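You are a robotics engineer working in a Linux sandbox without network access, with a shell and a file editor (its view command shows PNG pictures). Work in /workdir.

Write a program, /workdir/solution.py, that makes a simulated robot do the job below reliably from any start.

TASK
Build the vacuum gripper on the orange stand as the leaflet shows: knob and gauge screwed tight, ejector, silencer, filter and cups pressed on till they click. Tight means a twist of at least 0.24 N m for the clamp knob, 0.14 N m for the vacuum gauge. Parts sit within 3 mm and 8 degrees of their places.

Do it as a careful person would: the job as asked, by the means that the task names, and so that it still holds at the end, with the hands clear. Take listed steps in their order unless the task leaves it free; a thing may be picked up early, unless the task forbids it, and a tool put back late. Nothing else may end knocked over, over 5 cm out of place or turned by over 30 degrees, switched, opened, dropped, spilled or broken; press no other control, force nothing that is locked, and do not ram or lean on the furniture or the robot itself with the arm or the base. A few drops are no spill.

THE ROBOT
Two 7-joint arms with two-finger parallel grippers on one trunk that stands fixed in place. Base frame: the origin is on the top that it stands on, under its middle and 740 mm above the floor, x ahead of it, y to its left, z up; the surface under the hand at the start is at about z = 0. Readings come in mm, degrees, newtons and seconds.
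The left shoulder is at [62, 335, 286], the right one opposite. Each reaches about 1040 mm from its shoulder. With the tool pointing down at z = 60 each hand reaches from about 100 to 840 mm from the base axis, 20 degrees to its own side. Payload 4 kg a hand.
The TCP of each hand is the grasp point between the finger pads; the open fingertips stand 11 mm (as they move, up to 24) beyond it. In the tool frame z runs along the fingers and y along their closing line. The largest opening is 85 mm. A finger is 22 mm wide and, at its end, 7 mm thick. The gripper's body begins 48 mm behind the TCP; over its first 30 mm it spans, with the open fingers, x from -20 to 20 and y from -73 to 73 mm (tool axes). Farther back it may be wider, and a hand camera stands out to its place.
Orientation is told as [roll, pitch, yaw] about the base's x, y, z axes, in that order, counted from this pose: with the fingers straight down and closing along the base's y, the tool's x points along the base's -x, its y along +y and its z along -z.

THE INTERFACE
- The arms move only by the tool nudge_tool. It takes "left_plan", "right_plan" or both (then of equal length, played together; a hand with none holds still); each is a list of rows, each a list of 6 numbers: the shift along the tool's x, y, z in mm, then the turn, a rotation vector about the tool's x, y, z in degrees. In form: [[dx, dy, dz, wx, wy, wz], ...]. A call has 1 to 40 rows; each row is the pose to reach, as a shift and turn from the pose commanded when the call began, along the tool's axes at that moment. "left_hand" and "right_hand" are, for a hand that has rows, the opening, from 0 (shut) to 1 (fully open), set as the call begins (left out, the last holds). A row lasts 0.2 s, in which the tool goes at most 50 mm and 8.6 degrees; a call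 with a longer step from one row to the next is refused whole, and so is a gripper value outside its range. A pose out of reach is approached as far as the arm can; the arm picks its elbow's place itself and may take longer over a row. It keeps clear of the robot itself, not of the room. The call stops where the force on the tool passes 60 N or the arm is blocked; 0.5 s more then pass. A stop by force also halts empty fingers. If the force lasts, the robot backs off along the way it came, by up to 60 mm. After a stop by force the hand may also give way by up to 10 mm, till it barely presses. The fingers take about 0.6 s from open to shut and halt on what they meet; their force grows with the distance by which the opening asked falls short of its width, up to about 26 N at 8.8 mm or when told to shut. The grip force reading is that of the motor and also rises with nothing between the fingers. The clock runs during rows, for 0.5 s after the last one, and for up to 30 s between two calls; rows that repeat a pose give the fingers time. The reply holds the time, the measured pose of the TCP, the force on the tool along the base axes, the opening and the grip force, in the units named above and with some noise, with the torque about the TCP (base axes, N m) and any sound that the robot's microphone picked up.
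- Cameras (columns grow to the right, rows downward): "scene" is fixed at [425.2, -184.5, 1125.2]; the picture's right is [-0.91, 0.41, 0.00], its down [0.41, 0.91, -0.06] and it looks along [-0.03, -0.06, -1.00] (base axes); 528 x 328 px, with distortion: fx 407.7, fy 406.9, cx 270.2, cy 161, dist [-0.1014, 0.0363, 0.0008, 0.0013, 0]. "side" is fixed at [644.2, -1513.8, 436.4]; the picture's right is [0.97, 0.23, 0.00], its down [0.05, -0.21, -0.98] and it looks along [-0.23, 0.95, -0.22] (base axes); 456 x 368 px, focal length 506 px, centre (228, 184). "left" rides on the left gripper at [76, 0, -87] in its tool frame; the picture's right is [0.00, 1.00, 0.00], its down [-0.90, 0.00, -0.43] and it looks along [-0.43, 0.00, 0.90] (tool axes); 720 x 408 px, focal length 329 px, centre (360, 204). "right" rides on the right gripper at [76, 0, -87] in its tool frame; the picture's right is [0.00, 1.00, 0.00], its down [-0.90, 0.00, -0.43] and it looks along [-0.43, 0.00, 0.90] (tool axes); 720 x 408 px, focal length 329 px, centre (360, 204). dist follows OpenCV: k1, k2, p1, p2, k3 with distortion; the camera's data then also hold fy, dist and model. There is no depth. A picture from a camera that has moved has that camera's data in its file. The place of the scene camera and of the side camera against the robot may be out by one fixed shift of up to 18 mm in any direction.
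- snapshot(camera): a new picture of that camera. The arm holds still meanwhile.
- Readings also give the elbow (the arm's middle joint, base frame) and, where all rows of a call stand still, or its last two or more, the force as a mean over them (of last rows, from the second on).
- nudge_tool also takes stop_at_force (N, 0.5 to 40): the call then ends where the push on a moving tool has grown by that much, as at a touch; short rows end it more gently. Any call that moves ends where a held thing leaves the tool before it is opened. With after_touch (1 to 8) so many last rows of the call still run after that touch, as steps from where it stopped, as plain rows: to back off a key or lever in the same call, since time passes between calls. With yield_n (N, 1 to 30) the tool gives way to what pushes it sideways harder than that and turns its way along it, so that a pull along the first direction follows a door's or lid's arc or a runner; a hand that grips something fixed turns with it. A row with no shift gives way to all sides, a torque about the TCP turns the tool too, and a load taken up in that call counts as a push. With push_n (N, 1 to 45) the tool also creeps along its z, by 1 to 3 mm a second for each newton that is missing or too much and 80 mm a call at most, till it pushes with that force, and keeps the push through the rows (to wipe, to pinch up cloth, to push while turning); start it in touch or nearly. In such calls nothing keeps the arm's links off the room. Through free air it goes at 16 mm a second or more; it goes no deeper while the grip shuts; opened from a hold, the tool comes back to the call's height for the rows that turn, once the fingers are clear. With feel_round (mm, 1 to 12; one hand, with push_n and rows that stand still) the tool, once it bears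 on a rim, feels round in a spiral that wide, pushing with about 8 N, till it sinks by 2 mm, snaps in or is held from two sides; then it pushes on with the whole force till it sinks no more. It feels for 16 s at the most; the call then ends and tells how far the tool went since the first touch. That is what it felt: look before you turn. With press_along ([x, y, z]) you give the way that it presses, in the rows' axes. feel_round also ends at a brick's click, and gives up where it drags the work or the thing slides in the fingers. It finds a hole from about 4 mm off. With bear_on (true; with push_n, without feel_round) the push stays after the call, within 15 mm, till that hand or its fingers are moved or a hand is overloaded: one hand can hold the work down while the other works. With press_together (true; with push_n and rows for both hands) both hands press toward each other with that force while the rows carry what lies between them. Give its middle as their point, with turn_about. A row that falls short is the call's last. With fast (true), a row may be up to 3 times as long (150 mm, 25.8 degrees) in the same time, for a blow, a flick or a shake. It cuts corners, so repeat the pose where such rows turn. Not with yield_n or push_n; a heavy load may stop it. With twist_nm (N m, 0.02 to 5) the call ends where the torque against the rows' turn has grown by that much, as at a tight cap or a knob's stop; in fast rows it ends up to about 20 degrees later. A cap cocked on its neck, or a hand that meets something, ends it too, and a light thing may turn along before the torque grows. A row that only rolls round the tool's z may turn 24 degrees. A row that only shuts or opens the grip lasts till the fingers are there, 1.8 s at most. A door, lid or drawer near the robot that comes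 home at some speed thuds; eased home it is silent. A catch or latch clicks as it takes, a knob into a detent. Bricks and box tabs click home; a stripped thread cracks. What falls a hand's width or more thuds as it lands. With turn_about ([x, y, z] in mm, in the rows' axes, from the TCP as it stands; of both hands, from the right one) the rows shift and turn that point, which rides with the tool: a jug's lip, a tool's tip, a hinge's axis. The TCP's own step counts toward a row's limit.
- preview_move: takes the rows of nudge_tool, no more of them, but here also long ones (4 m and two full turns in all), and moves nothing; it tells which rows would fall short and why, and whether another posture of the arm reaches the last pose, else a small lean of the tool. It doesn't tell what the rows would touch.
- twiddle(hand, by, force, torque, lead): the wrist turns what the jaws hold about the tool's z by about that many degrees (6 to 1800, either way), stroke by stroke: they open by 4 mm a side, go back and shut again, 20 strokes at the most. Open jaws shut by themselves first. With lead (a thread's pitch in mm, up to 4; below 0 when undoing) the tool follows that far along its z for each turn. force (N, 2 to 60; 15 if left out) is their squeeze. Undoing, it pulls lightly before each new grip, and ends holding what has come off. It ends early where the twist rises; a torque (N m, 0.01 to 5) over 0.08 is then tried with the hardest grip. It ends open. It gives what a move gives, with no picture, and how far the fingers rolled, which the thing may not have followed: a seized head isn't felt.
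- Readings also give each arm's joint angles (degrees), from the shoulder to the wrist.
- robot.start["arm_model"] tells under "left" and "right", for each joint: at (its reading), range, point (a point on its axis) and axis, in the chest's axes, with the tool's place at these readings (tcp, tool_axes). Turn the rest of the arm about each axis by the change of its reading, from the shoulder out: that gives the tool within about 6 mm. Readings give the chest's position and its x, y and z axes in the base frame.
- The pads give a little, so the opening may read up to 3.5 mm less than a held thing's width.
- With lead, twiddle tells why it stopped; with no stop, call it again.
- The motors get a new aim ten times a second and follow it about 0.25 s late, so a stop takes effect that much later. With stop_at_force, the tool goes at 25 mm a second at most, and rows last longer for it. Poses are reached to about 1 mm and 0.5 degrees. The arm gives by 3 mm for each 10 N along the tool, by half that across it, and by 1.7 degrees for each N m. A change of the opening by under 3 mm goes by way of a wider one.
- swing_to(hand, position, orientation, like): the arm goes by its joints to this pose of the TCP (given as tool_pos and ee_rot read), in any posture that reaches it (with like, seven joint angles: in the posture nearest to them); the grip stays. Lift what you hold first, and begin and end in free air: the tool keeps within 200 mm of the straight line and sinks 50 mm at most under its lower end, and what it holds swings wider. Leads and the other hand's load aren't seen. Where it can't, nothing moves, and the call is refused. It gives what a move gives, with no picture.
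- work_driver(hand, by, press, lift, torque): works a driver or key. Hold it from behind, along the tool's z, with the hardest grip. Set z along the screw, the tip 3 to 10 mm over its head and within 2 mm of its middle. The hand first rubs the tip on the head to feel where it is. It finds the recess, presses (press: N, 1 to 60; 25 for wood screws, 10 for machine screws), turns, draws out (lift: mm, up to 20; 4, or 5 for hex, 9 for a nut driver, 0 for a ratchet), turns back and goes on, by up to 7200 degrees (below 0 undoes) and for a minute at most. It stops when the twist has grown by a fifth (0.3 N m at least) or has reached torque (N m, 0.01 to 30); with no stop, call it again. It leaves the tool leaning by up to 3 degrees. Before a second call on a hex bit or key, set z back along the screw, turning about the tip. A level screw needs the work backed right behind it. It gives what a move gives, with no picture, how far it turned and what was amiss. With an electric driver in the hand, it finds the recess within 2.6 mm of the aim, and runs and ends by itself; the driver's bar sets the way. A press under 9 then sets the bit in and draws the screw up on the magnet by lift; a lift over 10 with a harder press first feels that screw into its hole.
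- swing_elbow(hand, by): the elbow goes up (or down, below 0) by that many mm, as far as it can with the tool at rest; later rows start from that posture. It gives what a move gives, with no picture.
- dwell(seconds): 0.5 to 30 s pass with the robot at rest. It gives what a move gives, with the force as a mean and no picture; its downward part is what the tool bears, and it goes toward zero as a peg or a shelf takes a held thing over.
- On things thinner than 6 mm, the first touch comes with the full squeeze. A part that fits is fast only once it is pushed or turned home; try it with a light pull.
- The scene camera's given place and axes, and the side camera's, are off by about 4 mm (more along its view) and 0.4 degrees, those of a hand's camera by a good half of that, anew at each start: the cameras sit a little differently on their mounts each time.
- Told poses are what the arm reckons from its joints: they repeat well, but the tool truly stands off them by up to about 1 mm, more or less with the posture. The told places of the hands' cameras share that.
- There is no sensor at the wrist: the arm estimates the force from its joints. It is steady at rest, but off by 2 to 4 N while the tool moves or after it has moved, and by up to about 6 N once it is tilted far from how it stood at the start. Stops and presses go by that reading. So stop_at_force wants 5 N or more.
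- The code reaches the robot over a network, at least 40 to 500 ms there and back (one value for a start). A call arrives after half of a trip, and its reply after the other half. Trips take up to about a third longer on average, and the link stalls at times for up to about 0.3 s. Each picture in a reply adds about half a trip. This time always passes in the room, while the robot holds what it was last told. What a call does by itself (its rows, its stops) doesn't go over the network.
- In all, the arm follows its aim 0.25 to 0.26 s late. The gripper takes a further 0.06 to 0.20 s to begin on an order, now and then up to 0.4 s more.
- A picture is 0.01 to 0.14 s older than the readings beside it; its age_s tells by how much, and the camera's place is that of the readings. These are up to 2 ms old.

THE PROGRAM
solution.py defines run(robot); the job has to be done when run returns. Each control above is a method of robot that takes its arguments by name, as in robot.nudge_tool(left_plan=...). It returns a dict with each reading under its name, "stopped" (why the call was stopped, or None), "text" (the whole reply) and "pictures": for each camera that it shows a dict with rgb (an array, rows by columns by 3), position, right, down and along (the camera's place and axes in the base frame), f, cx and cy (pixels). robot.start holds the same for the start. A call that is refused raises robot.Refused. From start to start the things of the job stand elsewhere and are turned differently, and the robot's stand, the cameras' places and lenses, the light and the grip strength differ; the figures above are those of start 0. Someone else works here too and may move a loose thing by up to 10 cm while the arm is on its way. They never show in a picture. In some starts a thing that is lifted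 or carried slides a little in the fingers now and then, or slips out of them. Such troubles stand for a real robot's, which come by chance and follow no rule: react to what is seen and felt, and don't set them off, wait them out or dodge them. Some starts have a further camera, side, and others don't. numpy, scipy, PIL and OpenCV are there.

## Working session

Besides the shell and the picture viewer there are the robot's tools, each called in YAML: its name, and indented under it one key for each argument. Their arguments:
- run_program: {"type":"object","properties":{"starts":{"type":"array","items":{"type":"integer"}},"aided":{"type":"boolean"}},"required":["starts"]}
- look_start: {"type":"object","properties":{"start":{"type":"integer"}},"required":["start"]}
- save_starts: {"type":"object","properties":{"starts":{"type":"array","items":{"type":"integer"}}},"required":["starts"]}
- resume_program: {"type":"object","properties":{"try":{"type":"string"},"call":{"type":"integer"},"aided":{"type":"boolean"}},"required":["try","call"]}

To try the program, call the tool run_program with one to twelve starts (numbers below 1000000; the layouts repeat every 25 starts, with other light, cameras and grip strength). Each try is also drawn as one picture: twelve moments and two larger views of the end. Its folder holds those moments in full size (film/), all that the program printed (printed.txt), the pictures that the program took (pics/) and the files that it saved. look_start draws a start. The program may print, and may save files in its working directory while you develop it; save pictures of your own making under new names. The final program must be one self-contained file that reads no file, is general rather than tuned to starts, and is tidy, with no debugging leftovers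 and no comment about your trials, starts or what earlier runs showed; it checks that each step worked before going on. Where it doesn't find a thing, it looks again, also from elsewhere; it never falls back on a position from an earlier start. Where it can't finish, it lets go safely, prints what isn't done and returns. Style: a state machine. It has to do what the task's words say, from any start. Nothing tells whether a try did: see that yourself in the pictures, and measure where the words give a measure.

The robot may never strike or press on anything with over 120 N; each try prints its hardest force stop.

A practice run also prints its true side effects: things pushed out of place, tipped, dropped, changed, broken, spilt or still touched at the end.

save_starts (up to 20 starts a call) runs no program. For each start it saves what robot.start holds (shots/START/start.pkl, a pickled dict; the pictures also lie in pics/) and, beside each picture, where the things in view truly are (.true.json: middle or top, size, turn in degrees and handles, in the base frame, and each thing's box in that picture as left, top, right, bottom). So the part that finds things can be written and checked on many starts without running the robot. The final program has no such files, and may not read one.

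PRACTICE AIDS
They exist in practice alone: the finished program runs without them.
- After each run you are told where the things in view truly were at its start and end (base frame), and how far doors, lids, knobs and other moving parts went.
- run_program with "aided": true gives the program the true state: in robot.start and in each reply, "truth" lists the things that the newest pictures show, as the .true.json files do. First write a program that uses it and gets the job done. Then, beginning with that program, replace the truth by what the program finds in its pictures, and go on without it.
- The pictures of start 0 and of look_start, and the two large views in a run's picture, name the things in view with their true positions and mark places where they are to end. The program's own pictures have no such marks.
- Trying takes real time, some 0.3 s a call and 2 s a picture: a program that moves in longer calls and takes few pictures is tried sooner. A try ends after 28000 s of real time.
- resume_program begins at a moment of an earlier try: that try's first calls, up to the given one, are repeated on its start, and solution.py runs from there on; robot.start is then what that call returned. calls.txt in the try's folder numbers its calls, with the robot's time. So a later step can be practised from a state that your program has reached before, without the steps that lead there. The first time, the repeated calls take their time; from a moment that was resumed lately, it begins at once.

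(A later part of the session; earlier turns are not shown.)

```bash
cd /workdir && cat src/g_arm.py src/h_find.py
```

```text
# ---------------------------------------------------------------- the arms

NO_BALLS = np.zeros((0, 4))
STILL = [0.0] * 6
GIVE = 0.3  # mm that the arm gives along the tool for each newton


class Trouble(Exception):
    """The step in hand can't go on as planned."""


class Refusal(Trouble):
    """The robot wouldn't make a move."""


class Link:
    """The line to the robot. It keeps the newest readings, and whether the last catch heard took or came apart."""

    def __init__(self, robot):
        self.robot, self.reading = robot, robot.start
        self.clicked = False

    def call(self, control, **arguments):
        try:
            self.reading = getattr(self.robot, control)(**arguments)
        except self.robot.Refused as refusal:
            raise Refusal(f"{control} was refused: {refusal}") from refusal
        for heard in re.findall(r"heard:.*", self.reading["text"]):
            for sound in re.findall(r"snap|click|pop", heard):
                self.clicked = sound != "pop"
        return self.reading


class Arm:
    """One arm with its hand and camera. Its aim is the pose that it was last told to take."""

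    def __init__(self, link, name):
        start = link.robot.start
        self.link, self.name = link, name
        self.chain = Chain(start["arm_model"][name], frame(np.array(start["chest axes"]).T, start["chest position"]))
        self.side = float(np.sign(self.chain.shoulder[1]))
        self.aim = self.pose
        self.lens, self.table_colour = LENS, None

    def read(self, what):
        return np.array(self.link.reading[f"{self.name}_{what}"], float)

    @property
    def pose(self):
        rotation = Rotation.from_euler("xyz", self.read("ee_rot"), degrees=True).as_matrix()
        return frame(rotation, self.read("tool_pos")) @ DOWNWARD

    @property
    def opening(self):
        return float(np.clip(self.read("width"), 0, FULL_OPENING))

    def reaches(self, pose, slack=4.0):
        return self.chain.slack(self.chain.solve(pose)) > slack

    def beside_shoulder(self, outward, distance, height):
        """A pose that points down, so many degrees outward from straight ahead, the camera away from the shoulder."""
        return shift(*self.chain.shoulder[:2], height) @ turn(z=self.side * outward) @ shift(distance) @ turn(x=180)

    def balls(self, joints, carried):
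        """Balls that amply fill the arm's links, and those of what it carries (given in tool axes)."""
        points, _, tool = self.chain.forward(joints)
        links = np.r_[np.linspace(points[1], points[3], 8)[4:], np.linspace(points[3], points[5], 7)[1:]]
        return np.r_[np.c_[links, np.full(len(links), 75.0)], carry_balls(tool, carried)]

    def bodies(self, joints=None):
        """The arm as an obstacle for the other one."""
        points, _, tool = self.chain.forward(self.read("joint angles") if joints is None else joints)
        links = [Body(Shape([drum(-55, np.linalg.norm(end - start) + 55, 60, SHINY)]), along(start, end - start))
                 for start, end in (points[[1, 3]], points[[3, 5]])]
        return [*links, Body(WHOLE_HAND, tool)]

    def nudge(self, rows, opening=None, **options):
        """Plays rows, and keeps track of the aim."""
        options[f"{self.name}_plan"] = np.array(rows, float).tolist()
        if opening is not None:
            options[f"{self.name}_hand"] = min(opening / FULL_OPENING, 1.0)
        reply = self.link.call("nudge_tool", **options)
        last = np.array(rows[-1], float)
        if reply["stopped"]:
            last *= np.clip(difference(self.aim, self.pose)[:3] @ last[:3] / max(last[:3] @ last[:3], 1e-9), 0, 1)
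        self.aim = self.aim @ shift(*last[:3]) @ turn(*last[3:])
        if "now the measured" in reply["text"] or np.linalg.norm(difference(self.aim, self.pose)) > 8:
            self.aim = self.pose
        return reply

    def glide(self, target, step=30.0, rest=1, **options):
        """Goes to the target in a straight line."""
        way = difference(self.aim, target)
        count = max(1, math.ceil(np.linalg.norm(way[:3]) / step), math.ceil(np.linalg.norm(way[3:]) / 7))
        return self.nudge([way * min(row / count, 1) for row in range(1, count + rest + 1)], **options)

    def grip(self, opening):
        return self.nudge([STILL], opening)

    def feel_round(self):
        """Feels straight down and round about for a hole, then eases off."""
        force = 11
        reply = self.nudge([STILL] * 3, push_n=force, press_along=(-self.aim[2, :3]).tolist(), feel_round=4)
        if "now the measured" not in reply["text"]:
            self.aim = lifted(self.pose, -GIVE * force)
            self.glide(self.pose, rest=0)

    def swing(self, target):
        """Goes to the target by the joints. Where the robot won't, the tool is led along that path row by row."""
        joints = self.chain.solve(target)
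        orientation = Rotation.from_matrix((target @ DOWNWARD)[:3, :3]).as_euler("xyz", degrees=True)
        try:
            reply = self.link.call("swing_to", hand=self.name, position=target[:3, 3].tolist(),
                                   orientation=orientation.tolist(), like=joints.tolist())
        except Refusal:
            start = self.read("joint angles")
            count = 2 + math.ceil(np.abs(joints - start) @ (0.4, 0.4, 0.3, 0.3, 0.15, 0.15, 0.15))
            path = [self.chain.forward(posture)[2] for posture in np.linspace(start, joints, count)[1:-1]] + [target] * 3
            for first in range(0, len(path), 20):
                reply = self.nudge([difference(self.aim, pose) for pose in path[first:first + 20]])
                if reply["stopped"] or np.linalg.norm(difference(path[:first + 20][-1], self.pose)) > 20:
                    break
        arrived = np.linalg.norm(difference(target, self.pose)) < 5
        self.aim = target if arrived else self.pose
        if not arrived:
            raise Trouble(f"the {self.name} arm didn't get there: {reply['stopped']}")

    def waypoints(self, target):
        """Poses along the direct way to the target, but at other heights, drawn in or swung towards straight ahead."""
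        shoulder = shift(*self.chain.shoulder[:2])
        for joints in np.linspace(self.read("joint angles"), self.chain.solve(target), 4):
            tool = inverse(shoulder) @ self.chain.forward(joints)[2]
            for height, inward, ahead in grid((130, 170, 220, 280, 360, 440), (0, 90, 180), (0, 25)):
                pose = shift(*-inward * unit(tool[:2, 3]), height - tool[2, 3]) @ tool
                pose = shoulder @ turn(z=-math.copysign(ahead, tool[1, 3])) @ pose
                if self.reaches(pose):
                    yield pose

    def sweep(self, start, end, carried):
        """Balls that fill the room which a swing takes, or None if it would stray too far from the straight line."""
        postures = np.linspace(start, end, 1 + math.ceil(np.abs(end - start).max() / 3))
        path = np.array([self.chain.forward(joints)[2][:3, 3] for joints in postures])
        chord = np.linspace(path[0], path[-1], 20)
        if np.linalg.norm(path[:, None] - chord, axis=2).min(1).max() > 170 or path[:, 2].min() < chord[:, 2].min() - 40:
            return None
        return np.vstack([self.balls(joints, carried) for joints in postures])

    def route(self, target, obstacles, load, barred):
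        """The poses to swing through on a short, low way to the target that keeps well clear, or None.

        Barred are swings, by the joints at their two ends, that have failed.
        """
        carried = np.r_[hand_balls(self.opening), load]
        poses = [self.aim, target, *self.waypoints(target)]
        stops = [self.read("joint angles"), *map(self.chain.solve, poses[1:])]
        ends = np.vstack([self.balls(joints, carried) for joints in stops[:2]])
        gaps = {body: clearance(ends, [body], 22.0) - 2 for body in obstacles}

        @cache
        def passable(first, second):
            if any(np.abs(np.r_[stops[first], stops[second]] - swing).max() < 10 for swing in barred):
                return False
            balls = self.sweep(stops[first], stops[second], carried)
            return balls is not None and all(clearance(balls, [body], gap) >= gap for body, gap in gaps.items())

        def cost(first, second):
            return 1 + np.abs(stops[first] - stops[second]).max() / 90 + poses[second][2, 3] / 150

        queue, waiting = [(0.0, 0.0, [0, 0])], set(range(len(poses)))
        while queue:
            _, spent, way = heapq.heappop(queue)
            before, last = way[-2:]
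            if last in waiting and (last == 0 or passable(last, last) and passable(before, last)):
                if last == 1:
                    return [poses[index] for index in way[2:]]
                waiting.remove(last)
                for index in waiting:
                    total = spent + cost(last, index)
                    heapq.heappush(queue, (total + (index != 1) * cost(index, 1), total, [*way, index]))
        return None

    def picture(self):
        return self.link.robot.snapshot(camera=self.name)["pictures"][self.name]

    def view(self, picture, hiders):
        """The view in a picture that was taken where the hand now is."""
        axes = np.array([picture["right"], picture["down"], picture["along"]]).T
        tool = frame(Rotation.from_matrix(axes @ LENS[:3, :3].T).as_matrix(), self.read("tool_pos"))
        view = View(picture, tool @ self.lens, [Body(finger_shape(self.opening), tool), *hiders])
        view.tool = tool
        return view

    def outlook(self, tool):
        """A view that tells what the camera would take in with the hand open at this pose."""
        return View(self.link.robot.start["pictures"][self.name], tool @ LENS, [Body(finger_shape(FULL_OPENING), tool)])


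# ---------------------------------------------------------------- finding things

CELL = 3.0
MAP_X, MAP_Y = np.arange(-150, 850, CELL), np.arange(-850, 850, CELL)
GOOD, CERTAIN = 0.5, 0.68

BOARD = Shape([box(0, 305, 210, 0.6, SHINY)], [    # with the lines between its printed panels
    *(line((-204, -0.7, z), (204, -0.7, z)) for z in (96, 185)),
    *(line((x, -0.7, low), (x, -0.7, 185)) for x, low in ((-122, 7), (-41, 96), (41, 7), (122, 96)))])
FOOT = Shape([box(0, 2, 210, 96.5, SHINY, y=96.5, edges="")])
WALL = Shape([box(0, 1500, 1500, 200, SHINY, y=393, edges="")])


def leaflet_bodies(pose):
    """The leaflet, its foot and the wall, from the middle of its bottom edge; y points at the wall."""
    return [Body(BOARD, pose @ turn(x=-30)), Body(FOOT, pose), Body(WALL, pose)]


def find_leaflet(views, stand):
    """The share of the leaflet's lines that the views show, and its pose.

    The fit to those lines starts round the pose that best parts the plain table from the print and the wall.
    """
    eyes, rays, table = [], [], []
    for view in views:
        pixels = grid(*(np.arange(5, size, 9) for size in view.size))
        pixels = pixels[np.isinf(view.cover[pixels[:, 1] // 2, pixels[:, 0] // 2])]
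        eyes.append(np.tile(view.eye, (len(pixels), 1)))
        rays.append(view.rays(pixels))
        light = cv2.GaussianBlur(np.log(view.image.mean(-1) + 6), (0, 0), 1)
        busy = cv2.dilate(cv2.morphologyEx(light, cv2.MORPH_BLACKHAT, np.ones((7, 7))), np.ones((21, 21)))
        plain = np.minimum(view.paints[[TABLE, WOOD]].max(0), ramp(busy, 0.16, 0.06))
        table.append(plain[pixels[:, 1], pixels[:, 0]])
    eyes, rays, table = np.vstack(eyes) - stand.pose[:3, 3], np.vstack(rays), np.concatenate(table)
    floor = eyes - rays * eyes[:, 2:] / rays[:, 2:]
    lean = turn(x=-30)[:3, :3]

    def merit(yaw, back, asides):
        axes = turn(z=yaw)[:3, :3]
        x, y, _ = (floor @ axes - (0, back, 0)).T
        start, way = (eyes @ axes - (0, back, 0)) @ lean, rays @ axes @ lean
        across, _, height = (start - way * start[:, 1:2] / way[:, 1:2]).T
        across = np.where((way[:, 1] > 0) & (height < 305), across, np.inf)
        hidden = (y > 193) | (y > 0) & ((np.abs(x - asides[:, None]) < 210) | (np.abs(across - asides[:, None]) < 210))
        return -(hidden @ (table + 0.3))

    best = np.array([-90.0, 150.0, 0.0])
    for steps, counts in (((6, 20, 20), (13, 5, 10)), ((2, 6, 6), (3, 3, 3))):
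        yaws, backs, asides = (middle + step * np.arange(-n, n + 1) for middle, step, n in zip(best, steps, counts))
        merits = [merit(yaw, back, asides) for yaw, back in grid(yaws, backs)]
        best = grid(yaws, backs, asides)[np.argmax(merits)]
    fits = []
    for yaw, back, aside in best + grid((-2, 2), range(0, 41, 10), range(-30, 31, 10)):
        pose = shift(*stand.pose[:2, 3]) @ turn(z=yaw) @ shift(aside, back)
        move, share = fit_edges(views, leaflet_bodies(pose)[:1], (6, 6, 0, 0, 0, 2), (6, 4, 3, 2), anchor=pose)
        fits.append((share, move @ pose))
    return max(fits, key=lambda fit: fit[0])


def map_table(views):
    """For each cell of the map: how far it lies inside the outline of what the views show of the table."""
    points = grid(MAP_X, MAP_Y, [0.0])
    gain, most = np.sum([view.gains(view.project(points), BLUE, np.linalg.norm(points - view.eye, axis=1) - 15)
                         for view in views], axis=0)
    bare = (gain < -0.7 * most).astype(np.uint8).reshape(len(MAP_X), -1)
    count, labels, sizes, _ = cv2.connectedComponentsWithStats(cv2.erode(bare, np.ones((3, 3), np.uint8)))
    inside = np.zeros_like(bare)
    if count > 1:
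        cv2.fillConvexPoly(inside, cv2.convexHull(np.argwhere(labels == 1 + sizes[1:, 4].argmax())[:, ::-1]), 1)
    return CELL * cv2.distanceTransform(inside, cv2.DIST_L2, 5)


def spots(views, kind, region, level):
    """Places within the region where a paint of this kind shows that nothing known accounts for, best first."""
    (x, y), radius = region
    xs, ys = MAP_X[np.abs(MAP_X - x) < radius + 60], MAP_Y[np.abs(MAP_Y - y) < radius + 60]
    found = []
    for paint, height, size in kind.marks:
        points = grid(xs, ys, [level + height])
        total, count = np.zeros((2, len(xs), len(ys)))
        for view in views:
            distance = np.linalg.norm(points - view.eye, axis=1)
            gain, most = view.gains(view.project(points), paint, distance - 15)
            total += (np.maximum(gain, 0) / distance ** 3).reshape(total.shape)
            count += ((most > 0) / distance ** 3).reshape(total.shape)
        inner, outer = (cv2.GaussianBlur(total, (0, 0), size * part / CELL)
                        / (cv2.GaussianBlur(count, (0, 0), size * part / CELL) + 1e-10) for part in (0.5, 1.5))
        merit = (inner - 1.2 * outer) * (count > 0)
        width = 2 * int(size / CELL) + 1
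        for i, j in np.argwhere((merit > 0.04) & (merit == cv2.dilate(merit, np.ones((width, width), np.uint8)))):
            if apart((xs[i], ys[j]), (x, y)) < radius:
                found.append((merit[i, j], xs[i], ys[j]))
    return [np.array(spot[1:]) for spot in sorted(found, reverse=True)]


def resting(kind, place, yaw, tilt, level=0.0):
    """The pose of a thing that rests with its middle over the place. Its x is the side that is uppermost."""
    pose = turn(z=yaw) @ turn(y=-tilt)
    middle = carry(pose, kind.shape.middle)
    return shift(place[0] - middle[0], place[1] - middle[1], level + kind.shape.depth_along(-pose[2, :3])) @ pose


@dataclass
class Ground:
    """What things may stand on: a level plane and the furniture on it."""
    level: float
    furniture: list

    def levels(self, kind, place, doubt):
        """The heights that a thing may stand on, whose place is known to within the doubt."""
        levels = {self.level}
        for support in self.furniture if kind.grips and not self.level else ():
            x, y, _ = carry(inverse(support.pose), (*place[:2], 0))
            base, post = support.shape.solids[:2]
            outside = max(abs(x) - base.a, abs(y) - base.b)
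            if support.kind is REST and kind is WASHER and math.hypot(x, y) < 8 + doubt:
                return {post.z1}
            if outside < -doubt:
                return {base.z1}
            if outside < doubt:
                levels.add(base.z1)
        return levels


def overlap(thing, bodies):
    """How far the thing would reach into the bodies. The trays' pegs don't count, since a part may stand over one."""
    trays = (WIDE_TRAY.shape, NARROW_TRAY.shape)
    return -clearance(thing.balls(), [Body(Shape(body.shape.solids[:1]), body.pose) if body.shape in trays else body
                                      for body in bodies])


def qualities(views, body, offsets, slack=False):
    """From 0 to 1, how well the views show the body at each of a square of offsets.

    With slack, each view may put the body one offset further, since no two of them agree exactly.
    """
    rated = np.array([view.rate(body, offsets, 24) for view in views])
    if slack and len(views) > 1:
        side, steps = math.isqrt(len(offsets)), grid((0, -1, 1), (0, -1, 1))
        for sums in rated:
            gain = np.pad(sums[:, :, 0].sum(1).reshape(side, side), 1, constant_values=-np.inf)
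            choice = np.argmax([np.roll(gain, -step, (0, 1))[1:-1, 1:-1].ravel() for step in steps], axis=0)
            sums[:] = (sums + 2 * sums[np.arange(len(offsets)) + steps[choice] @ (side, 1)]) / 3
    gain, seen = rated[..., 0].sum(0), rated[..., 1].sum(0)
    whole = rated[rated[:, :, 0, 1].max(1).argmax(), ..., 2]
    shares = gain / (np.maximum(seen, (0.65, 0.5) * whole) + 10)
    return 0.7 * shares.min(1) + 0.3 * shares.max(1)


def best_fit(views, kind, place, tilt, level):
    """The thing of this kind and tilt that best fits the views near the place."""
    span = 360 / (kind.sides or (2 if kind is SLEEVE and tilt == LYING else 1))
    yaw_step = 15 if kind.sides else {0: 0, LEANING: 45, INVERTED: 0}.get(tilt, 30)
    yaws = np.arange(0, span, yaw_step or span)
    step, count = max(3.0, kind.shape.reach / 12), 4 if kind.shape.reach < 60 else 6
    for stage in range(3):
        offsets = grid(*[step * np.arange(-count, count + 1)] * 2, [0.0])
        rated = np.array([qualities(views, Body(kind.shape, resting(kind, place, yaw, tilt, level)), offsets, stage > 0)
                          for yaw in yaws])
        turned, moved = np.unravel_index(rated.argmax(), rated.shape)
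        place, yaw, quality = place + offsets[moved, :2], yaws[turned], rated.max()
        if quality < 0.15:
            break
        step, count, yaw_step = max(step / 2, 1.0), 3 - stage, yaw_step / 2
        yaws = np.unique(yaw + yaw_step * np.arange(-1, 2))
    return Thing.at(kind, resting(kind, place, yaw, tilt, level), quality)


def polish(views, thing, hiders):
    """Brings a thing's edges onto those in the views, and tells what share of them it found."""
    tilt = tilt_of(thing.pose)
    lean = 8 if 5 < tilt < 45 else 0
    yaw = 6 if thing.kind.sides or 45 < tilt < 135 else 0
    scale = max(view.focal / np.linalg.norm(view.eye - thing.middle) for view in views)
    move, share = fit_edges(views, [thing], (3, 3, 0.5 + lean / 3, lean, lean, yaw),
                            (1.5 + 2 * scale, 1.5 + scale, 2, 1.5), hiders, shift(*thing.middle))
    thing.pose = move @ thing.pose
    return share


def key_merit(views, kind, pose, hiders):
    """How clearly the views show the holes and pins that tell a thing's sides apart, where this pose has them."""
    key, rest = (Body(Shape(solids), pose) for solids in (kind.shape.solids[-kind.keys:], kind.shape.solids[:-kind.keys]))
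    rows = np.vstack([edge_equations(view, [key], [rest, *hiders], pose, 2) for view in views])
    return float(np.sum(rows[:, 7] * (np.abs(rows[:, 6]) < 1.2)) / (len(rows) + 20))


def orient(views, thing, hiders):
    """The thing with its edges fitted, and turned by its sides till its holes and pins are where the views show them."""
    kind, options = thing.kind, []
    for yaw in range(0, 360, 360 // kind.sides if kind.keys else 360):
        for slide in (0, -8, 8) if kind is FRAME else (0,):
            option = Thing.at(kind, thing.pose @ turn(z=yaw) @ shift(slide))
            option.quality = (thing.quality + polish(views, option, hiders)) / 2
            key = kind.keys and key_merit(views, kind, option.pose, hiders)
            options.append((option.quality + key + 0.02 * (not options), option))
    return max(options, key=lambda pair: pair[0])[1]


def propped(views, thing, hiders):
    """A flat thing as it best fits the views with one side resting on something."""
    anchor, lean, fits = shift(*thing.middle), math.degrees(6 / thing.shape.reach), []
    for yaw in range(0, 360, 60):
        pose = lifted(anchor, 3) @ turn(z=yaw) @ turn(y=lean) @ turn(z=-yaw) @ inverse(anchor) @ thing.pose
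        move, share = fit_edges(views, [Body(thing.shape, pose)], (3, 3, 3, lean, lean, 6 * bool(thing.kind.sides)),
                                (8, 6, 4, 3, 2, 1.5), hiders, anchor)
        fits.append((share, move @ pose))
    thing = Thing.at(thing.kind, max(fits, key=lambda fit: fit[0])[1])
    thing.quality = qualities(views, thing, np.zeros((1, 3)))[0]
    return orient(views, thing, hiders)


def outlined(views, kind, places, hiders):
    """The thing of this kind that best fits the views at one of the places, by its edges alone."""
    maps, centre, options = [view.strange_edges() for view in views], places.mean(0), []
    for tilt in kind.tilts:
        for yaw in range(0, 360, 20 if tilt % 180 else 360):
            body, merit = Body(kind.shape, resting(kind, centre, yaw, tilt, centre[2])), 0
            for view, edges in zip(views, maps):
                points = carry(body.pose, kind.shape.edges(carry(inverse(body.pose), view.eye))[::2, :3])
                depth, _ = body.cast(view.eye, unit(points - view.eye))
                points = points[depth > np.linalg.norm(points - view.eye, axis=1) - 0.7]
                pixels = view.project(points + (places - centre)[:, None]).astype(np.float32)
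                merit += cv2.remap(edges, pixels, None, cv2.INTER_LINEAR).mean(1)
            options.append((merit.max(), Thing.at(kind, shift(*places[merit.argmax()] - centre) @ body.pose)))
    things = [thing for _, thing in sorted(options, key=lambda option: -option[0])[:6]]
    for thing in things:
        thing.quality = polish(views, thing, hiders) * (overlap(thing, hiders) < 3)
    return max(things, key=lambda thing: thing.quality)


def recognise(views, kind, place, ground, hiders):
    """The thing of this kind that best fits the views near the place, however it lies, by its paints and its edges."""
    point = np.r_[place, ground.level + 10]
    views = sorted((view for view in views if view.contains(view.project(point), -40)),
                   key=lambda view: np.linalg.norm(view.eye - point))[:4]
    best, promise = Thing.at(kind, shift(*point), 0.0), 0.0
    for tilt in kind.tilts if views else ():
        for level in ground.levels(kind, place, 14):
            thing = best_fit(views, kind, place, tilt, level)
            promise = max(promise, thing.quality)
            if thing.quality > 0.3:
                thing = orient(views, thing, hiders)
                thing.quality -= {0: 0.0, LEANING: 0.07}.get(tilt, 0.02)
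                thing.quality -= 0.08 * (level not in ground.levels(kind, thing.middle, 3))
                thing.quality -= 0.03 * max(overlap(thing, ground.furniture) - 2, 0)
                best = max(best, thing, key=lambda thing: thing.quality)
        if promise < 0.05 or best.quality > 0.78:
            break
    if kind in (PLATE, FRAME, WASHER) and 0.3 < best.quality < CERTAIN:
        thing = propped(views, best, hiders)
        thing.quality -= 0.1
        best = max(best, thing, key=lambda thing: thing.quality)
    return best
```

```bash
cd /workdir && cat src/i_world.py src/j_plan.py
```

```text
# ---------------------------------------------------------------- what is where

EVERYWHERE = ((300.0, 0.0), 850.0)
LITTER = Body(Shape([box(-400, 30, 2000, 2000, TABLE)]), np.eye(4))   # the table and what may lie on it unseen
PLINTH = Body(Shape([drum(0, 94, 50, SHINY), box(92, 107, 96, 27, SHINY, x=-22)]), np.eye(4))
MAST = Body(Shape([drum(0, 900, 35, SHINY)]), shift(0, 0, 100) @ turn(y=-18))   # with the berth that the robot gives it
ARM_BASE = Shape([drum(0, 160, 50, SHINY), drum(160, 340, 56, SHINY)])


def surroundings(part):
    """The region in which to look for a part that isn't where it was."""
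    return part.middle[:2], 130 + part.shape.reach / 2


def levelled(pose, height):
    return shift(pose[0, 3], pose[1, 3], height) @ turn(z=heading(pose[:, 0]))


class World:
    """What the robot has seen of its table, and how many steps of the leaflet are done."""

    def __init__(self, arms):
        self.trunk = [PLINTH, MAST, *(Body(ARM_BASE, shift(*arm.chain.shoulder[:2])) for arm in arms)]
        self.room = list(self.trunk)
        self.furniture, self.loose = [], []
        self.stand = self.leaflet = self.frame_pose = None
        self.inland_map = np.zeros((len(MAP_X), len(MAP_Y)))
        self.done = 0

    def seat(self, step):
        """The pose of a step's part once it is home."""
        on_stand = self.stand.pose @ shift(*LEAFLET[1].place)
        frame_pose = on_stand if self.frame_pose is None else self.frame_pose
        if step.kind is FRAME:
            return frame_pose
        return (self.stand.pose if step.base is STAND else frame_pose) @ shift(*step.place)

    def assembly(self, steps):
        return [Thing.at(step.kind, self.seat(step)) for step in LEAFLET[:steps]]

    def bodies(self, without=None):
        return [*self.room, *self.furniture, *self.assembly(self.done), *(p for p in self.loose if p is not without)]

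    def missing(self, held=None):
        """How many of each kind are still needed and not known to be anywhere."""
        return (Counter(step.kind for step in LEAFLET[self.done:])
                - Counter(part.kind for part in [*self.loose, held] if part))

    def inland(self, places):
        """How far inside the table's edge these places are."""
        cells = (np.asarray(places)[..., :2] - (MAP_X[0], MAP_Y[0])) / CELL
        rows, columns = np.moveaxis(np.clip(cells, 0, np.array(self.inland_map.shape) - 1).astype(int), -1, 0)
        return self.inland_map[rows, columns]

    def expect(self, views, held=None):
        for view in views:
            view.expect([*self.bodies(), *filter(None, [held])])

    def detect(self, views, wanted, region, level=0.0, least=GOOD):
        """Finds the wanted number of each kind in the region, or one more if it is plain; the views then expect them."""
        ground, known, candidates, found = Ground(level, self.furniture), self.bodies(), [], []
        for kind, count in wanted.items():
            tried = []
            for place in [p for p in spots(views, kind, region, level) if self.inland(p) > 4][:2 * count + 4]:
                if sum(thing.quality > CERTAIN for thing in tried) >= max(count, 1):
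                    break
                if all(apart(place, thing.middle) > kind.shape.half[1] or thing.quality < GOOD for thing in tried):
                    tried.append(recognise(views, kind, place, ground, known))
                    tried[-1].quality -= 0.1 * (not kind.sides and clearance(tried[-1].balls(), self.room) < 12)
            candidates += tried
        for thing in sorted(candidates, key=lambda thing: -thing.quality):
            count = sum(other.kind is thing.kind for other in found)
            if (thing.quality > (least if count < wanted[thing.kind] else CERTAIN) and count <= wanted[thing.kind]
                    and overlap(thing, [*known, *found]) < 5):
                found.append(thing)
        for view, thing in itertools.product(views, found):
            view.expect_also(thing)
        return found

    def find_stand(self, views):
        """Finds the stand and the leaflet behind it, and tells whether the views show both well."""
        self.room, self.furniture = list(self.trunk), []
        self.expect(views)
        self.inland_map = map_table(views)
        self.furniture = self.detect(views, {STAND: 1}, EVERYWHERE)
        if not self.furniture:
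            return False
        self.stand = self.furniture[0]
        share, self.leaflet = find_leaflet(views, self.stand)
        self.room += leaflet_bodies(self.leaflet)
        return share > 0.5

    def find_furniture(self, views):
        """Finds the trays, and which way the stand is turned; its pin is likeliest away from the leaflet."""
        self.expect(views)
        polish(views, self.stand, self.room)
        for kind in (WIDE_TRAY, NARROW_TRAY, REST):
            self.furniture += self.detect(views, {kind: 1}, EVERYWHERE, least=0.35)
        self.stand.pose = max((self.stand.pose @ turn(z=yaw) for yaw in range(0, 360, 90)), key=lambda pose: (
            key_merit(views, STAND, pose, self.room) + 0.1 * pose[:, 1] @ self.leaflet[:, 1]))

    def confirm(self, view, part):
        """Whether a close view agrees with where the part is thought to be. If so, the part is fitted to it."""
        others = self.bodies(part)
        view.expect(others)
        gain, seen, whole = view.rate(part, np.zeros((1, 3)), 24)[0, 0]
        if seen < 0.3 * whole:
            return gain >= 0
        offsets = grid(*[np.arange(-6, 6.1, 1.5)] * 2, [0.0])
        rated = qualities([view], part, offsets) - 0.02 * np.linalg.norm(offsets, axis=1)
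        fits = [replace(part, pose=shift(*offset) @ part.pose) for offset in (np.zeros(3), offsets[rated.argmax()])]
        share, fit = max(((polish([view], fit, others), fit) for fit in fits), key=lambda pair: pair[0])
        fit.quality = max((rated.max() + share) / 2, share - 0.1)
        if fit.quality < 0.75:
            rival = recognise([view], part.kind, part.middle[:2], Ground(0.0, self.furniture), others)
            fit = rival if rival.quality > fit.quality + 0.06 else fit
        if fit.quality < 0.45 + 0.1 * seen / whole or abs(tilt_of(fit.pose) - tilt_of(part.pose)) > 10:
            return False
        part.pose, part.quality = (orient([view], fit, others) if part.kind.keys else fit).pose, fit.quality
        return True

    def update(self, views, region, held=None):
        """Forgets the loose parts that the views miss, adds those that have turned up, and returns those that are lost."""
        loose, self.loose = self.loose, []
        self.expect(views, held)
        offsets = grid(*[np.arange(-4.0, 5, 2)] * 2, [0.0])
        for part in loose:
            gain, _, whole = np.array([view.rate(part, offsets, 16)[:, 0] for view in views]).T
            if gain.sum(1).max() >= -0.1 * whole.max():
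                self.loose.append(part)
        for view, part in itertools.product(views, self.loose):
            view.expect_also(part)
        missing = self.missing(held)
        kinds = dict.fromkeys(step.kind for step in LEAFLET[self.done:])
        self.loose += self.detect(views, {kind: 1 for kind in kinds if kind.sides and missing[kind]}, region)
        self.loose += self.detect(views, {kind: missing[kind] for kind in kinds if not kind.sides}, region)
        return [part for part in loose if part not in self.loose and self.missing(held)[part.kind]]

    def find_fallen(self, views):
        """Adds the missing parts that have fallen onto what is built. No paint sets a white one off against the frame."""
        tier = min(self.done, 2)
        support = [self.stand, *self.assembly(tier)][-1]
        level = support.pose[2, 3] + (40, 12, 12)[tier]
        self.expect(views)
        found = self.detect(views, self.missing(), (self.stand.middle[:2], 120), level, least=0.62)
        self.loose += [part for part in found if support.distance([(*part.middle[:2], level)])[0] < 2]
        places = grid(*(np.arange(-110, 110, 2.0) + middle for middle in support.middle[:2]), [level])
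        room = np.min([body.distance(places + 14 * UP) for body in self.bodies()], axis=0)
        places = places[(support.distance(places) < 1) & (room > 7)]
        for kind in (kind for kind in self.missing() if kind in (WASHER, GAUGE, SILENCER)):
            part = outlined(views, kind, places, self.bodies())
            if part.quality > 0.6:
                self.loose.append(part)

    def refit(self, view, steps, hiders=()):
        """Fits the stand, and the frame if it is among so many steps, to a close view of them."""
        reaches, mounted = (8, 5, 3, 2, 1.5), self.assembly(steps)
        self.stand.pose, self.frame_pose = levelled(self.stand.pose, 0), None
        move, _ = fit_edges([view], [self.stand], (1.5, 1.5, 0.6, 0, 0, 0.7), reaches, [*mounted, *self.loose, *hiders])
        self.stand.pose = move @ self.stand.pose
        if steps > 1:
            pose = levelled(mounted[1].pose, LEAFLET[1].place[2])
            move, _ = fit_edges([view], [Body(FRAME.shape, pose)], (2, 2, 0.6, 0, 0, 3), (12, *reaches),
                                [*mounted[2:], *hiders])
            self.frame_pose = move @ pose

    def measure(self, view, step):
        """The share of its edges that the view shows of the step's part on its pin, and its height over its seat."""
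        fits = []
        for height in np.arange(0, step.entry + 3, 5):
            move, share = fit_edges([view], [Body(step.kind.shape, lifted(self.seat(step), height))],
                                    (0.6, 0.6, 3, 0, 0, 3 * bool(step.kind.sides)), (6, 4, 3, 2, 1.5), self.bodies())
            fits.append((share - 0.05 * (height > 0), height + move[2, 3]))
        return max(fits)


# ---------------------------------------------------------------- planning

LOOK_RISE = 62.0   # the hand looks at a part from this far off its grasp
HOVER = 9.0        # and at a pin with the part this high above it
LIFT = 12.0        # a part is first lifted straight up by this much, off any peg
OVER = turn(z=180)
ENDWISE = None     # in place of slants: a lying part is taken by its two ends
RIGHTING = {0: [0], LYING: [40, 50], INVERTED: [130, 140]}   # the slants of the holds that go on from each tilt


@dataclass(eq=False)
class Plan:
    """One trip of a part: to its step of the leaflet or, with no step, to another place on the table."""
    arm: Arm
    part: Thing
    start: np.ndarray   # the part's pose, rolled to suit the hold
    hold: np.ndarray    # the tool's pose in the part's axes
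    back: np.ndarray    # the direction from which the hand comes
    width: float        # of the part between the fingers
    opening: float
    tilt: float         # of the part when it is put down
    gap: float          # round the hand at the grasp
    cost: float
    goal: np.ndarray = None
    step: Step = None

    @property
    def grasp(self):
        return self.start @ self.hold

    def short_of_grasp(self, distance):
        return shift(*self.back * distance) @ self.grasp


def settled(kind, pose):
    """The thing as it will come to rest when it is let go at this pose, just over the table."""
    tilt = min(kind.tilts, key=lambda tilt: abs(tilt - tilt_of(pose)))
    return Thing.at(kind, resting(kind, carry(pose, kind.shape.middle), heading(pose[:, 1]) - 90, tilt))


def bears(body, part):
    """Whether the body is the plate or the frame with the part lying on it, so that the fingertips may come close."""
    return (body.shape in (PLATE.shape, FRAME.shape) and part.middle[2] > body.pose[2, 3] + 12
            and clearance(part.balls(), [body]) < 2)


def wide_opening(kind):
    """The opening for a look at a part, which keeps the fingers out of the picture."""
    return min(max(kind.width + 20, 56), FULL_OPENING)


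def tip_height(tool, opening):
    return carry(tool, grid((-11, 11), (-opening / 2 - 7, opening / 2 + 7), [tip_length(opening)]))[:, 2].min()


def straight_hold(kind):
    return shift(z=kind.tip + tip_length(kind.width)) @ DOWNWARD


@cache
def slanted_hold(kind, grip, slant, tilts):
    """The best hold on this grip, at a slant to the part's axis, whose tips clear the table at these tilts, or None."""
    if slant == 0:
        return straight_hold(kind)
    tips = grid(np.arange(-12.0, 13), [0.0], np.arange(-4, kind.shape.height + 5))
    across, _, upward = turn(y=slant)[:3, :3].T
    pad = carry(turn(y=slant), grid(np.arange(-11, 12, 2), [grip.width / 2], np.arange(-1, 30, 2)))
    clear = kind.shape.distance((tips[:, None] + pad).reshape(-1, 3)).reshape(len(tips), -1).min(1) > -0.6
    for tilt in tilts:
        up = turn(y=tilt)[:3, 2]
        clear &= tips @ up - 11 * abs(across @ up) > (-3 if kind is WASHER else 1.6) - kind.shape.depth_along(-up)
    band = grid([0.0], [0.0], np.linspace(grip.low, grip.high, 12)) - tips[:, None]
    depth = np.minimum(band @ upward, 11 - np.abs(band @ across))
    contact = clear * (np.clip(depth / 3, 0, 1) + np.clip(depth / 100, 0, 1)).mean(1)
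    if contact.max() * (grip.high - grip.low) < 2.5:
        return None
    return shift(*tips[contact.argmax()]) @ turn(y=slant) @ DOWNWARD @ shift(z=-tip_length(grip.width))


def ways_to_hold(part, slants):
    """Yields the part's pose, rolled or turned end for end where that looks the same, a hold, its width and next tilt."""
    kind, tilt = part.kind, tilt_of(part.pose)
    lying = 45 < tilt < 135
    rolls = [0] if lying else np.arange(0, 360, 360 / (kind.sides or 24))
    poses = [part.pose]
    if kind is SLEEVE and lying:
        poses.append(part.pose @ shift(z=kind.shape.height) @ turn(x=180))
    for slant in (slant for slant in slants if abs(slant - tilt) < 53):
        goal = 0 if slant <= 50 else LYING if slant <= 140 else INVERTED
        holds = ((slanted_hold(kind, grip, slant, (round(tilt) * (tilt > 45), goal)), grip.width) for grip in kind.grips)
        for hold, width in [pair for pair in holds if pair[0] is not None][:1]:
            for pose, roll, side in itertools.product(poses, rolls, (hold, hold @ OVER) if slant % 180 else (hold,)):
                yield (pose, turn(z=roll) @ side, width, goal) if kind.sides else (pose @ turn(z=roll), side, width, goal)


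def endwise_holds(part):
    """Yields the like for a lying part that is taken by its two ends, with the hand leaning to either side."""
    kind, length = part.kind, part.shape.height
    level = part.pose[2, 3] - part.shape.depth_along(-part.pose[2, :3])
    pose = resting(kind, part.middle, heading(part.pose[:, 1]) - 90, LYING, level)
    radius = pose[2, 3] - level
    for roll in (0, 15, -15, 30, -30, 45, -45) if 45 < tilt_of(part.pose) < 135 else ():
        depth = min(radius / 2, (radius - 1.5 - 11 * abs(math.sin(math.radians(roll)))) / math.cos(math.radians(roll)))
        hold = shift(tip_length(length) - depth, 0, length / 2) @ turn(y=-90) @ turn(z=90)
        for side in (hold, hold @ OVER) if depth > -1 else ():
            yield pose @ turn(z=roll), side, length, LYING


class Planner:
    """Chooses grasps, and places for the parts, that the arms can reach without touching anything else."""

    def __init__(self, arms, world):
        self.arms, self.world = arms, world
        self.parking = {}
        self.failures = []

    def other(self, arm):
        return self.arms[arm is self.arms[0]]

    def choose_parking(self):
        """For each arm, the pose farthest to its side that keeps clear of the wall."""
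        for arm in self.arms:
            poses = [arm.beside_shoulder(outward, 260, 480) for outward in (70, 40, 10, -20, -50)]
            hand = hand_balls(FULL_OPENING)
            self.parking[arm] = max(poses, key=lambda pose: clearance(carry_balls(pose, hand), self.world.room, 50))

    def obstacles(self, arm, without=None, steps=0):
        """All that the arm has to keep clear of, with the other arm parked and at least so many steps done."""
        other = self.other(arm)
        return [*self.world.bodies(without), *self.world.assembly(steps)[self.world.done:],
                *other.bodies(other.chain.solve(self.parking[other]))]

    def blame(self, arm, tool):
        """How often this pose of the tool, or one that is only rolled from it, has led to trouble."""
        ways = [difference(pose, tool) for culprit, pose in self.failures if culprit is arm]
        return sum(1.0 if abs(way[5]) < 35 else 0.4 for way in ways if np.linalg.norm(way[:5]) < 15)

    def leeway(self, arm, tool, opening, obstacles, way=LOOK_RISE * UP, far_opening=None):
        """The gap round the hand as it comes to the pose from so far off; below zero where it can't."""
        joints = [arm.chain.solve(pose) for pose in (tool, shift(*way) @ tool)]
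        if min(map(arm.chain.slack, joints)) < 5 or tip_height(tool, opening) < 0.4 or self.blame(arm, tool) >= 2:
            return -1.0
        hand = hand_balls(opening)
        balls = [arm.balls(joints[0], hand), arm.balls(joints[1], hand_balls(far_opening or opening)),
                 *(carry_balls(shift(*offset) @ tool, hand) for offset in np.linspace(LIFT * UP, way, 4, endpoint=False))]
        bulky = balls[0][balls[0][:, 3] > 12]
        slabs = [body for body in obstacles if body in self.world.furniture]
        balls = np.vstack(balls)
        return min(clearance(balls, [body for body in obstacles if body not in slabs], 12) - 1.5,
                   2 * clearance(balls, slabs, 6) - 1, (clearance(balls, self.world.trunk, 40) - 8) / 3,
                   (bulky[:, 2] - bulky[:, 3]).min() - 6)

    def effort(self, arm, tool):
        """A small cost for a long way from where the arm is, and a large one for a pose that failed before."""
        way = difference(arm.aim, tool)
        cost = min(np.linalg.norm(way[:2]) / 60, 2) + min(np.linalg.norm(way[3:]) / 20, 1)
        cost += np.abs(arm.chain.solve(tool) - arm.read("joint angles")).max() / 100
        cost += max(15 - arm.chain.slack(arm.chain.solve(tool)), 0) / 3
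        return cost + 12 * self.blame(arm, tool)

    def grasps(self, part, slants, arms=None, steps=0):
        """Yields the ways to pick the part up."""
        for arm in arms or self.arms:
            obstacles = [Body(body.shape, lifted(body.pose, -3)) if bears(body, part) else body
                         for body in self.obstacles(arm, part, steps)]
            for pose, hold, width, tilt in endwise_holds(part) if slants is ENDWISE else ways_to_hold(part, slants):
                tool = pose @ hold
                if not arm.reaches(tool) or clearance(carry_balls(tool, hand_balls(width + 14)), [part]) < 3:
                    continue
                lean, far_opening = angle_between(tool[:3, 2], -UP), wide_opening(part.kind)
                for play in (14, 8):
                    gap, back = self.leeway(arm, tool, width + play, obstacles, LOOK_RISE * UP, far_opening), UP
                    if gap < 6 and lean > 20:
                        aslant = self.leeway(arm, tool, width + play, obstacles, -LOOK_RISE * tool[:3, 2], far_opening)
                        gap, back = (aslant, -tool[:3, 2]) if aslant > gap + 0.5 else (gap, UP)
                    if gap > (2 if play > 8 else 0):
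                        gap = gap if play > 8 else min(gap, 2)
                        outlook = arm.outlook(shift(*LOOK_RISE * back) @ tool)
                        cost = self.effort(arm, tool) - gap + (14 - play) / 2 + lean / 10 - 10 * part.quality
                        cost += 8 * (not outlook.shows(part.middle[None], obstacles)[0])
                        yield Plan(arm, part, pose, hold, back, width, width + play, tilt, gap, cost)
                        break

    def mounting(self, arm, step, hold):
        """The best pose to bring a part that is held like this home in, or None."""
        seat, obstacles = self.world.seat(step), self.obstacles(arm, steps=LEAFLET.index(step))
        options = []
        for yaw in [0] if step.kind.sides else range(0, 360, 15):
            tool = seat @ turn(z=yaw) @ hold
            gap = self.leeway(arm, lifted(tool, 2), step.kind.width + 10, obstacles, (step.entry + HOVER) * UP)
            if gap > 0:
                outside = apart(carry(tool, LENS[:3, 3]), self.world.stand.middle) / 40
                options.append((self.effort(arm, tool) + outside - gap, yaw))
        return seat @ turn(z=min(options)[1]) if options else None

    def mount(self, parts, step, steps=0, arms=None):
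        """Yields the plans that take one of the parts straight to its step, best first."""
        plans = [plan for part in parts if tilt_of(part.pose) < 45 for plan in self.grasps(part, [0], arms, steps)]
        goals = {}
        for plan in sorted(plans, key=lambda plan: plan.cost):
            key = plan.arm, plan.hold.tobytes()
            if key not in goals:
                goals[key] = self.mounting(plan.arm, step, plan.hold)
            if goals[key] is not None:
                yield replace(plan, goal=goals[key], step=step)

    def free_place(self, plan, avoid=()):
        """A pose on the open table, far from what is to be avoided, from which the plan's part can go on, or None."""
        kind, world, steps = plan.part.kind, self.world, len(LEAFLET)
        obstacles = self.obstacles(plan.arm, plan.part, steps)
        places = grid(np.arange(110.0, 600, 20), np.arange(-600.0, 600, 20), [25.0])
        free = np.min([body.distance(places + height * UP) for body in obstacles for height in (-20, 30)], axis=0)
        free = np.min([free, *(body.distance(places) - 35 for body in avoid)], axis=0)
        free = np.minimum(free - kind.shape.half[:2].min(), world.inland(places) - 90)
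        costs = np.linalg.norm(places - plan.part.middle, axis=1) + np.linalg.norm(places - world.stand.middle, axis=1)
        costs -= 5 * np.minimum(free, 60)
        step = next(step for step in LEAFLET[world.done:] if step.kind is kind)
        mounters = [arm for arm in self.arms if kind.sides or self.mounting(arm, step, straight_hold(kind)) is not None]
        best, easiest = None, 0.0
        for place in places[free > 24][np.argsort(costs[free > 24])][:200]:
            for yaw in heading(plan.start[:, 1]) - 90 + np.array([0, 30, -30, 60, -60, 90, -90, 135, -135, 180]):
                goal = resting(kind, place, yaw, plan.tilt)
                there = settled(kind, goal)
                goal = lifted(goal, max(0.5 - tip_height(goal @ plan.hold, plan.width), 0))
                tool = goal @ plan.hold
                if (self.leeway(plan.arm, tool, plan.opening, obstacles) > 5 and self.effort(plan.arm, tool) < 12
                        and clearance(there.balls(), obstacles) > 18):
                    for later in (self.grasps(there, RIGHTING[plan.tilt], None, steps) if plan.tilt
                                  else self.mount([there], step, steps, mounters)):
                        ease = min(later.gap / 8, later.arm.chain.slack(later.arm.chain.solve(later.grasp)) / 20)
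                        if ease >= 1:
                            return goal
                        if ease > easiest:
                            best, easiest = goal, ease
                    if not plan.tilt and not kind.sides:
                        break
        return best

    def move(self, part, avoid=()):
        """A plan that puts the part on the open table: upright, a stage nearer to that or, at the least, as it is."""
        for slants in ([0], [15, 30, 40, 50], [130, 140], [90, 70, 110], [180, 165, 150], ENDWISE):
            tried = set()
            for plan in sorted(self.grasps(part, slants), key=lambda plan: plan.cost):
                key = plan.arm, round(tilt_of(plan.hold)), plan.hold[2, 0] > 0
                if key not in tried:
                    tried.add(key)
                    plan.goal = self.free_place(plan, avoid)
                    if plan.goal is not None:
                        return plan
        return None

    def in_the_way(self, part):
        """Whether the part would hinder the plate or the frame, or be hard to get at once they are on."""
        if part.kind.sides or apart(part.middle, self.world.stand.middle) > 230:
            return False
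        if clearance(part.balls(), self.world.assembly(2)) < 22:
            return True
        steps = max(index for index, step in enumerate(LEAFLET) if step.kind is part.kind)
        slants = RIGHTING[LYING * round(tilt_of(part.pose) / LYING)]
        now, later = (max((plan.gap for plan in self.grasps(part, slants, steps=n)), default=-1) for n in (0, steps))
        return later < 6 and (later < 0 or later < now - 0.5)

    def next_plan(self):
        """What to carry next: a part that is in the way, the next step's part, or one that hinders its grasp."""
        world, step = self.world, LEAFLET[self.world.done]
        if step.kind in (PLATE, FRAME):
            nearest = sorted(world.loose, key=lambda part: min(apart(part.middle, arm.aim[:2, 3]) for arm in self.arms))
            plan = next(filter(None, map(self.move, filter(self.in_the_way, nearest))), None)
            if plan:
                return plan
        parts = [part for part in world.loose if part.kind is step.kind]
        crowded = [*parts, Thing.at(step.kind, world.seat(step))] if parts else []
        neighbours = [other for other in world.loose if other not in parts and clearance(other.balls(), crowded, 50) < 50]
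        plans = itertools.chain(self.mount(parts, step), map(self.move, parts),
                                (self.move(other, crowded) for other in neighbours))
        return next(filter(None, plans), None)

    def lookouts(self, region, height, views):
        """Yields arms and poses to look from, till the views, which the caller adds to, show the region well."""
        (x, y), radius = region
        spacing = min(radius / 7, 35)
        cells = grid(np.arange(x - radius, x + radius, spacing), np.arange(y - radius, y + radius, spacing), [16.0])
        reach = np.min([np.linalg.norm(cells - arm.chain.shoulder, axis=1) for arm in self.arms], axis=0)
        fixed = [*self.world.room, *self.world.furniture, *self.world.assembly(self.world.done)]
        open_cells = np.min([body.distance(cells) for body in fixed], axis=0) > 5
        cells = cells[(np.linalg.norm(cells[:, :2] - (x, y), axis=1) < radius) & (reach < 790) & (cells[:, 0] > -40)
                      & open_cells & (carry(inverse(self.world.leaflet), cells)[:, 1] < 193)]

        def sight(view):
            near = np.clip(2.6 - np.linalg.norm(cells - view.eye, axis=1) / (0.65 * (height + 87)), 0, 1)
            return near * view.shows(cells, fixed)

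        options, stride = [], min(radius, 150)
        for arm in self.arms:
            obstacles = self.obstacles(arm)
            for px, py, yaw in grid(np.arange(130, 600, stride), np.arange(-570, 600, stride), range(0, 360, 45)):
                pose = shift(px, py, height) @ turn(z=yaw) @ DOWNWARD
                if (apart((px, py), (x, y)) < radius + 60 and arm.reaches(pose, 12) and clearance(
                        arm.balls(arm.chain.solve(pose), hand_balls(FULL_OPENING)), obstacles, 40) >= 40):
                    options.append((arm, pose, sight(arm.outlook(pose))))
        for _ in range(10):
            seen = sum(map(sight, views), np.zeros(len(cells)))
            need = np.clip(1.7 - seen, 0, None) * np.where(self.world.inland(cells) > 0, 1, np.clip(0.5 - seen, 0, 1))
            gains = [np.minimum(need, adds) @ need / (1 + self.effort(arm, pose) / 8) for arm, pose, adds in options]
            if max(gains, default=0) < 0.008 * len(cells) + 1:
                return
            yield options.pop(int(np.argmax(gains)))[:2]
```

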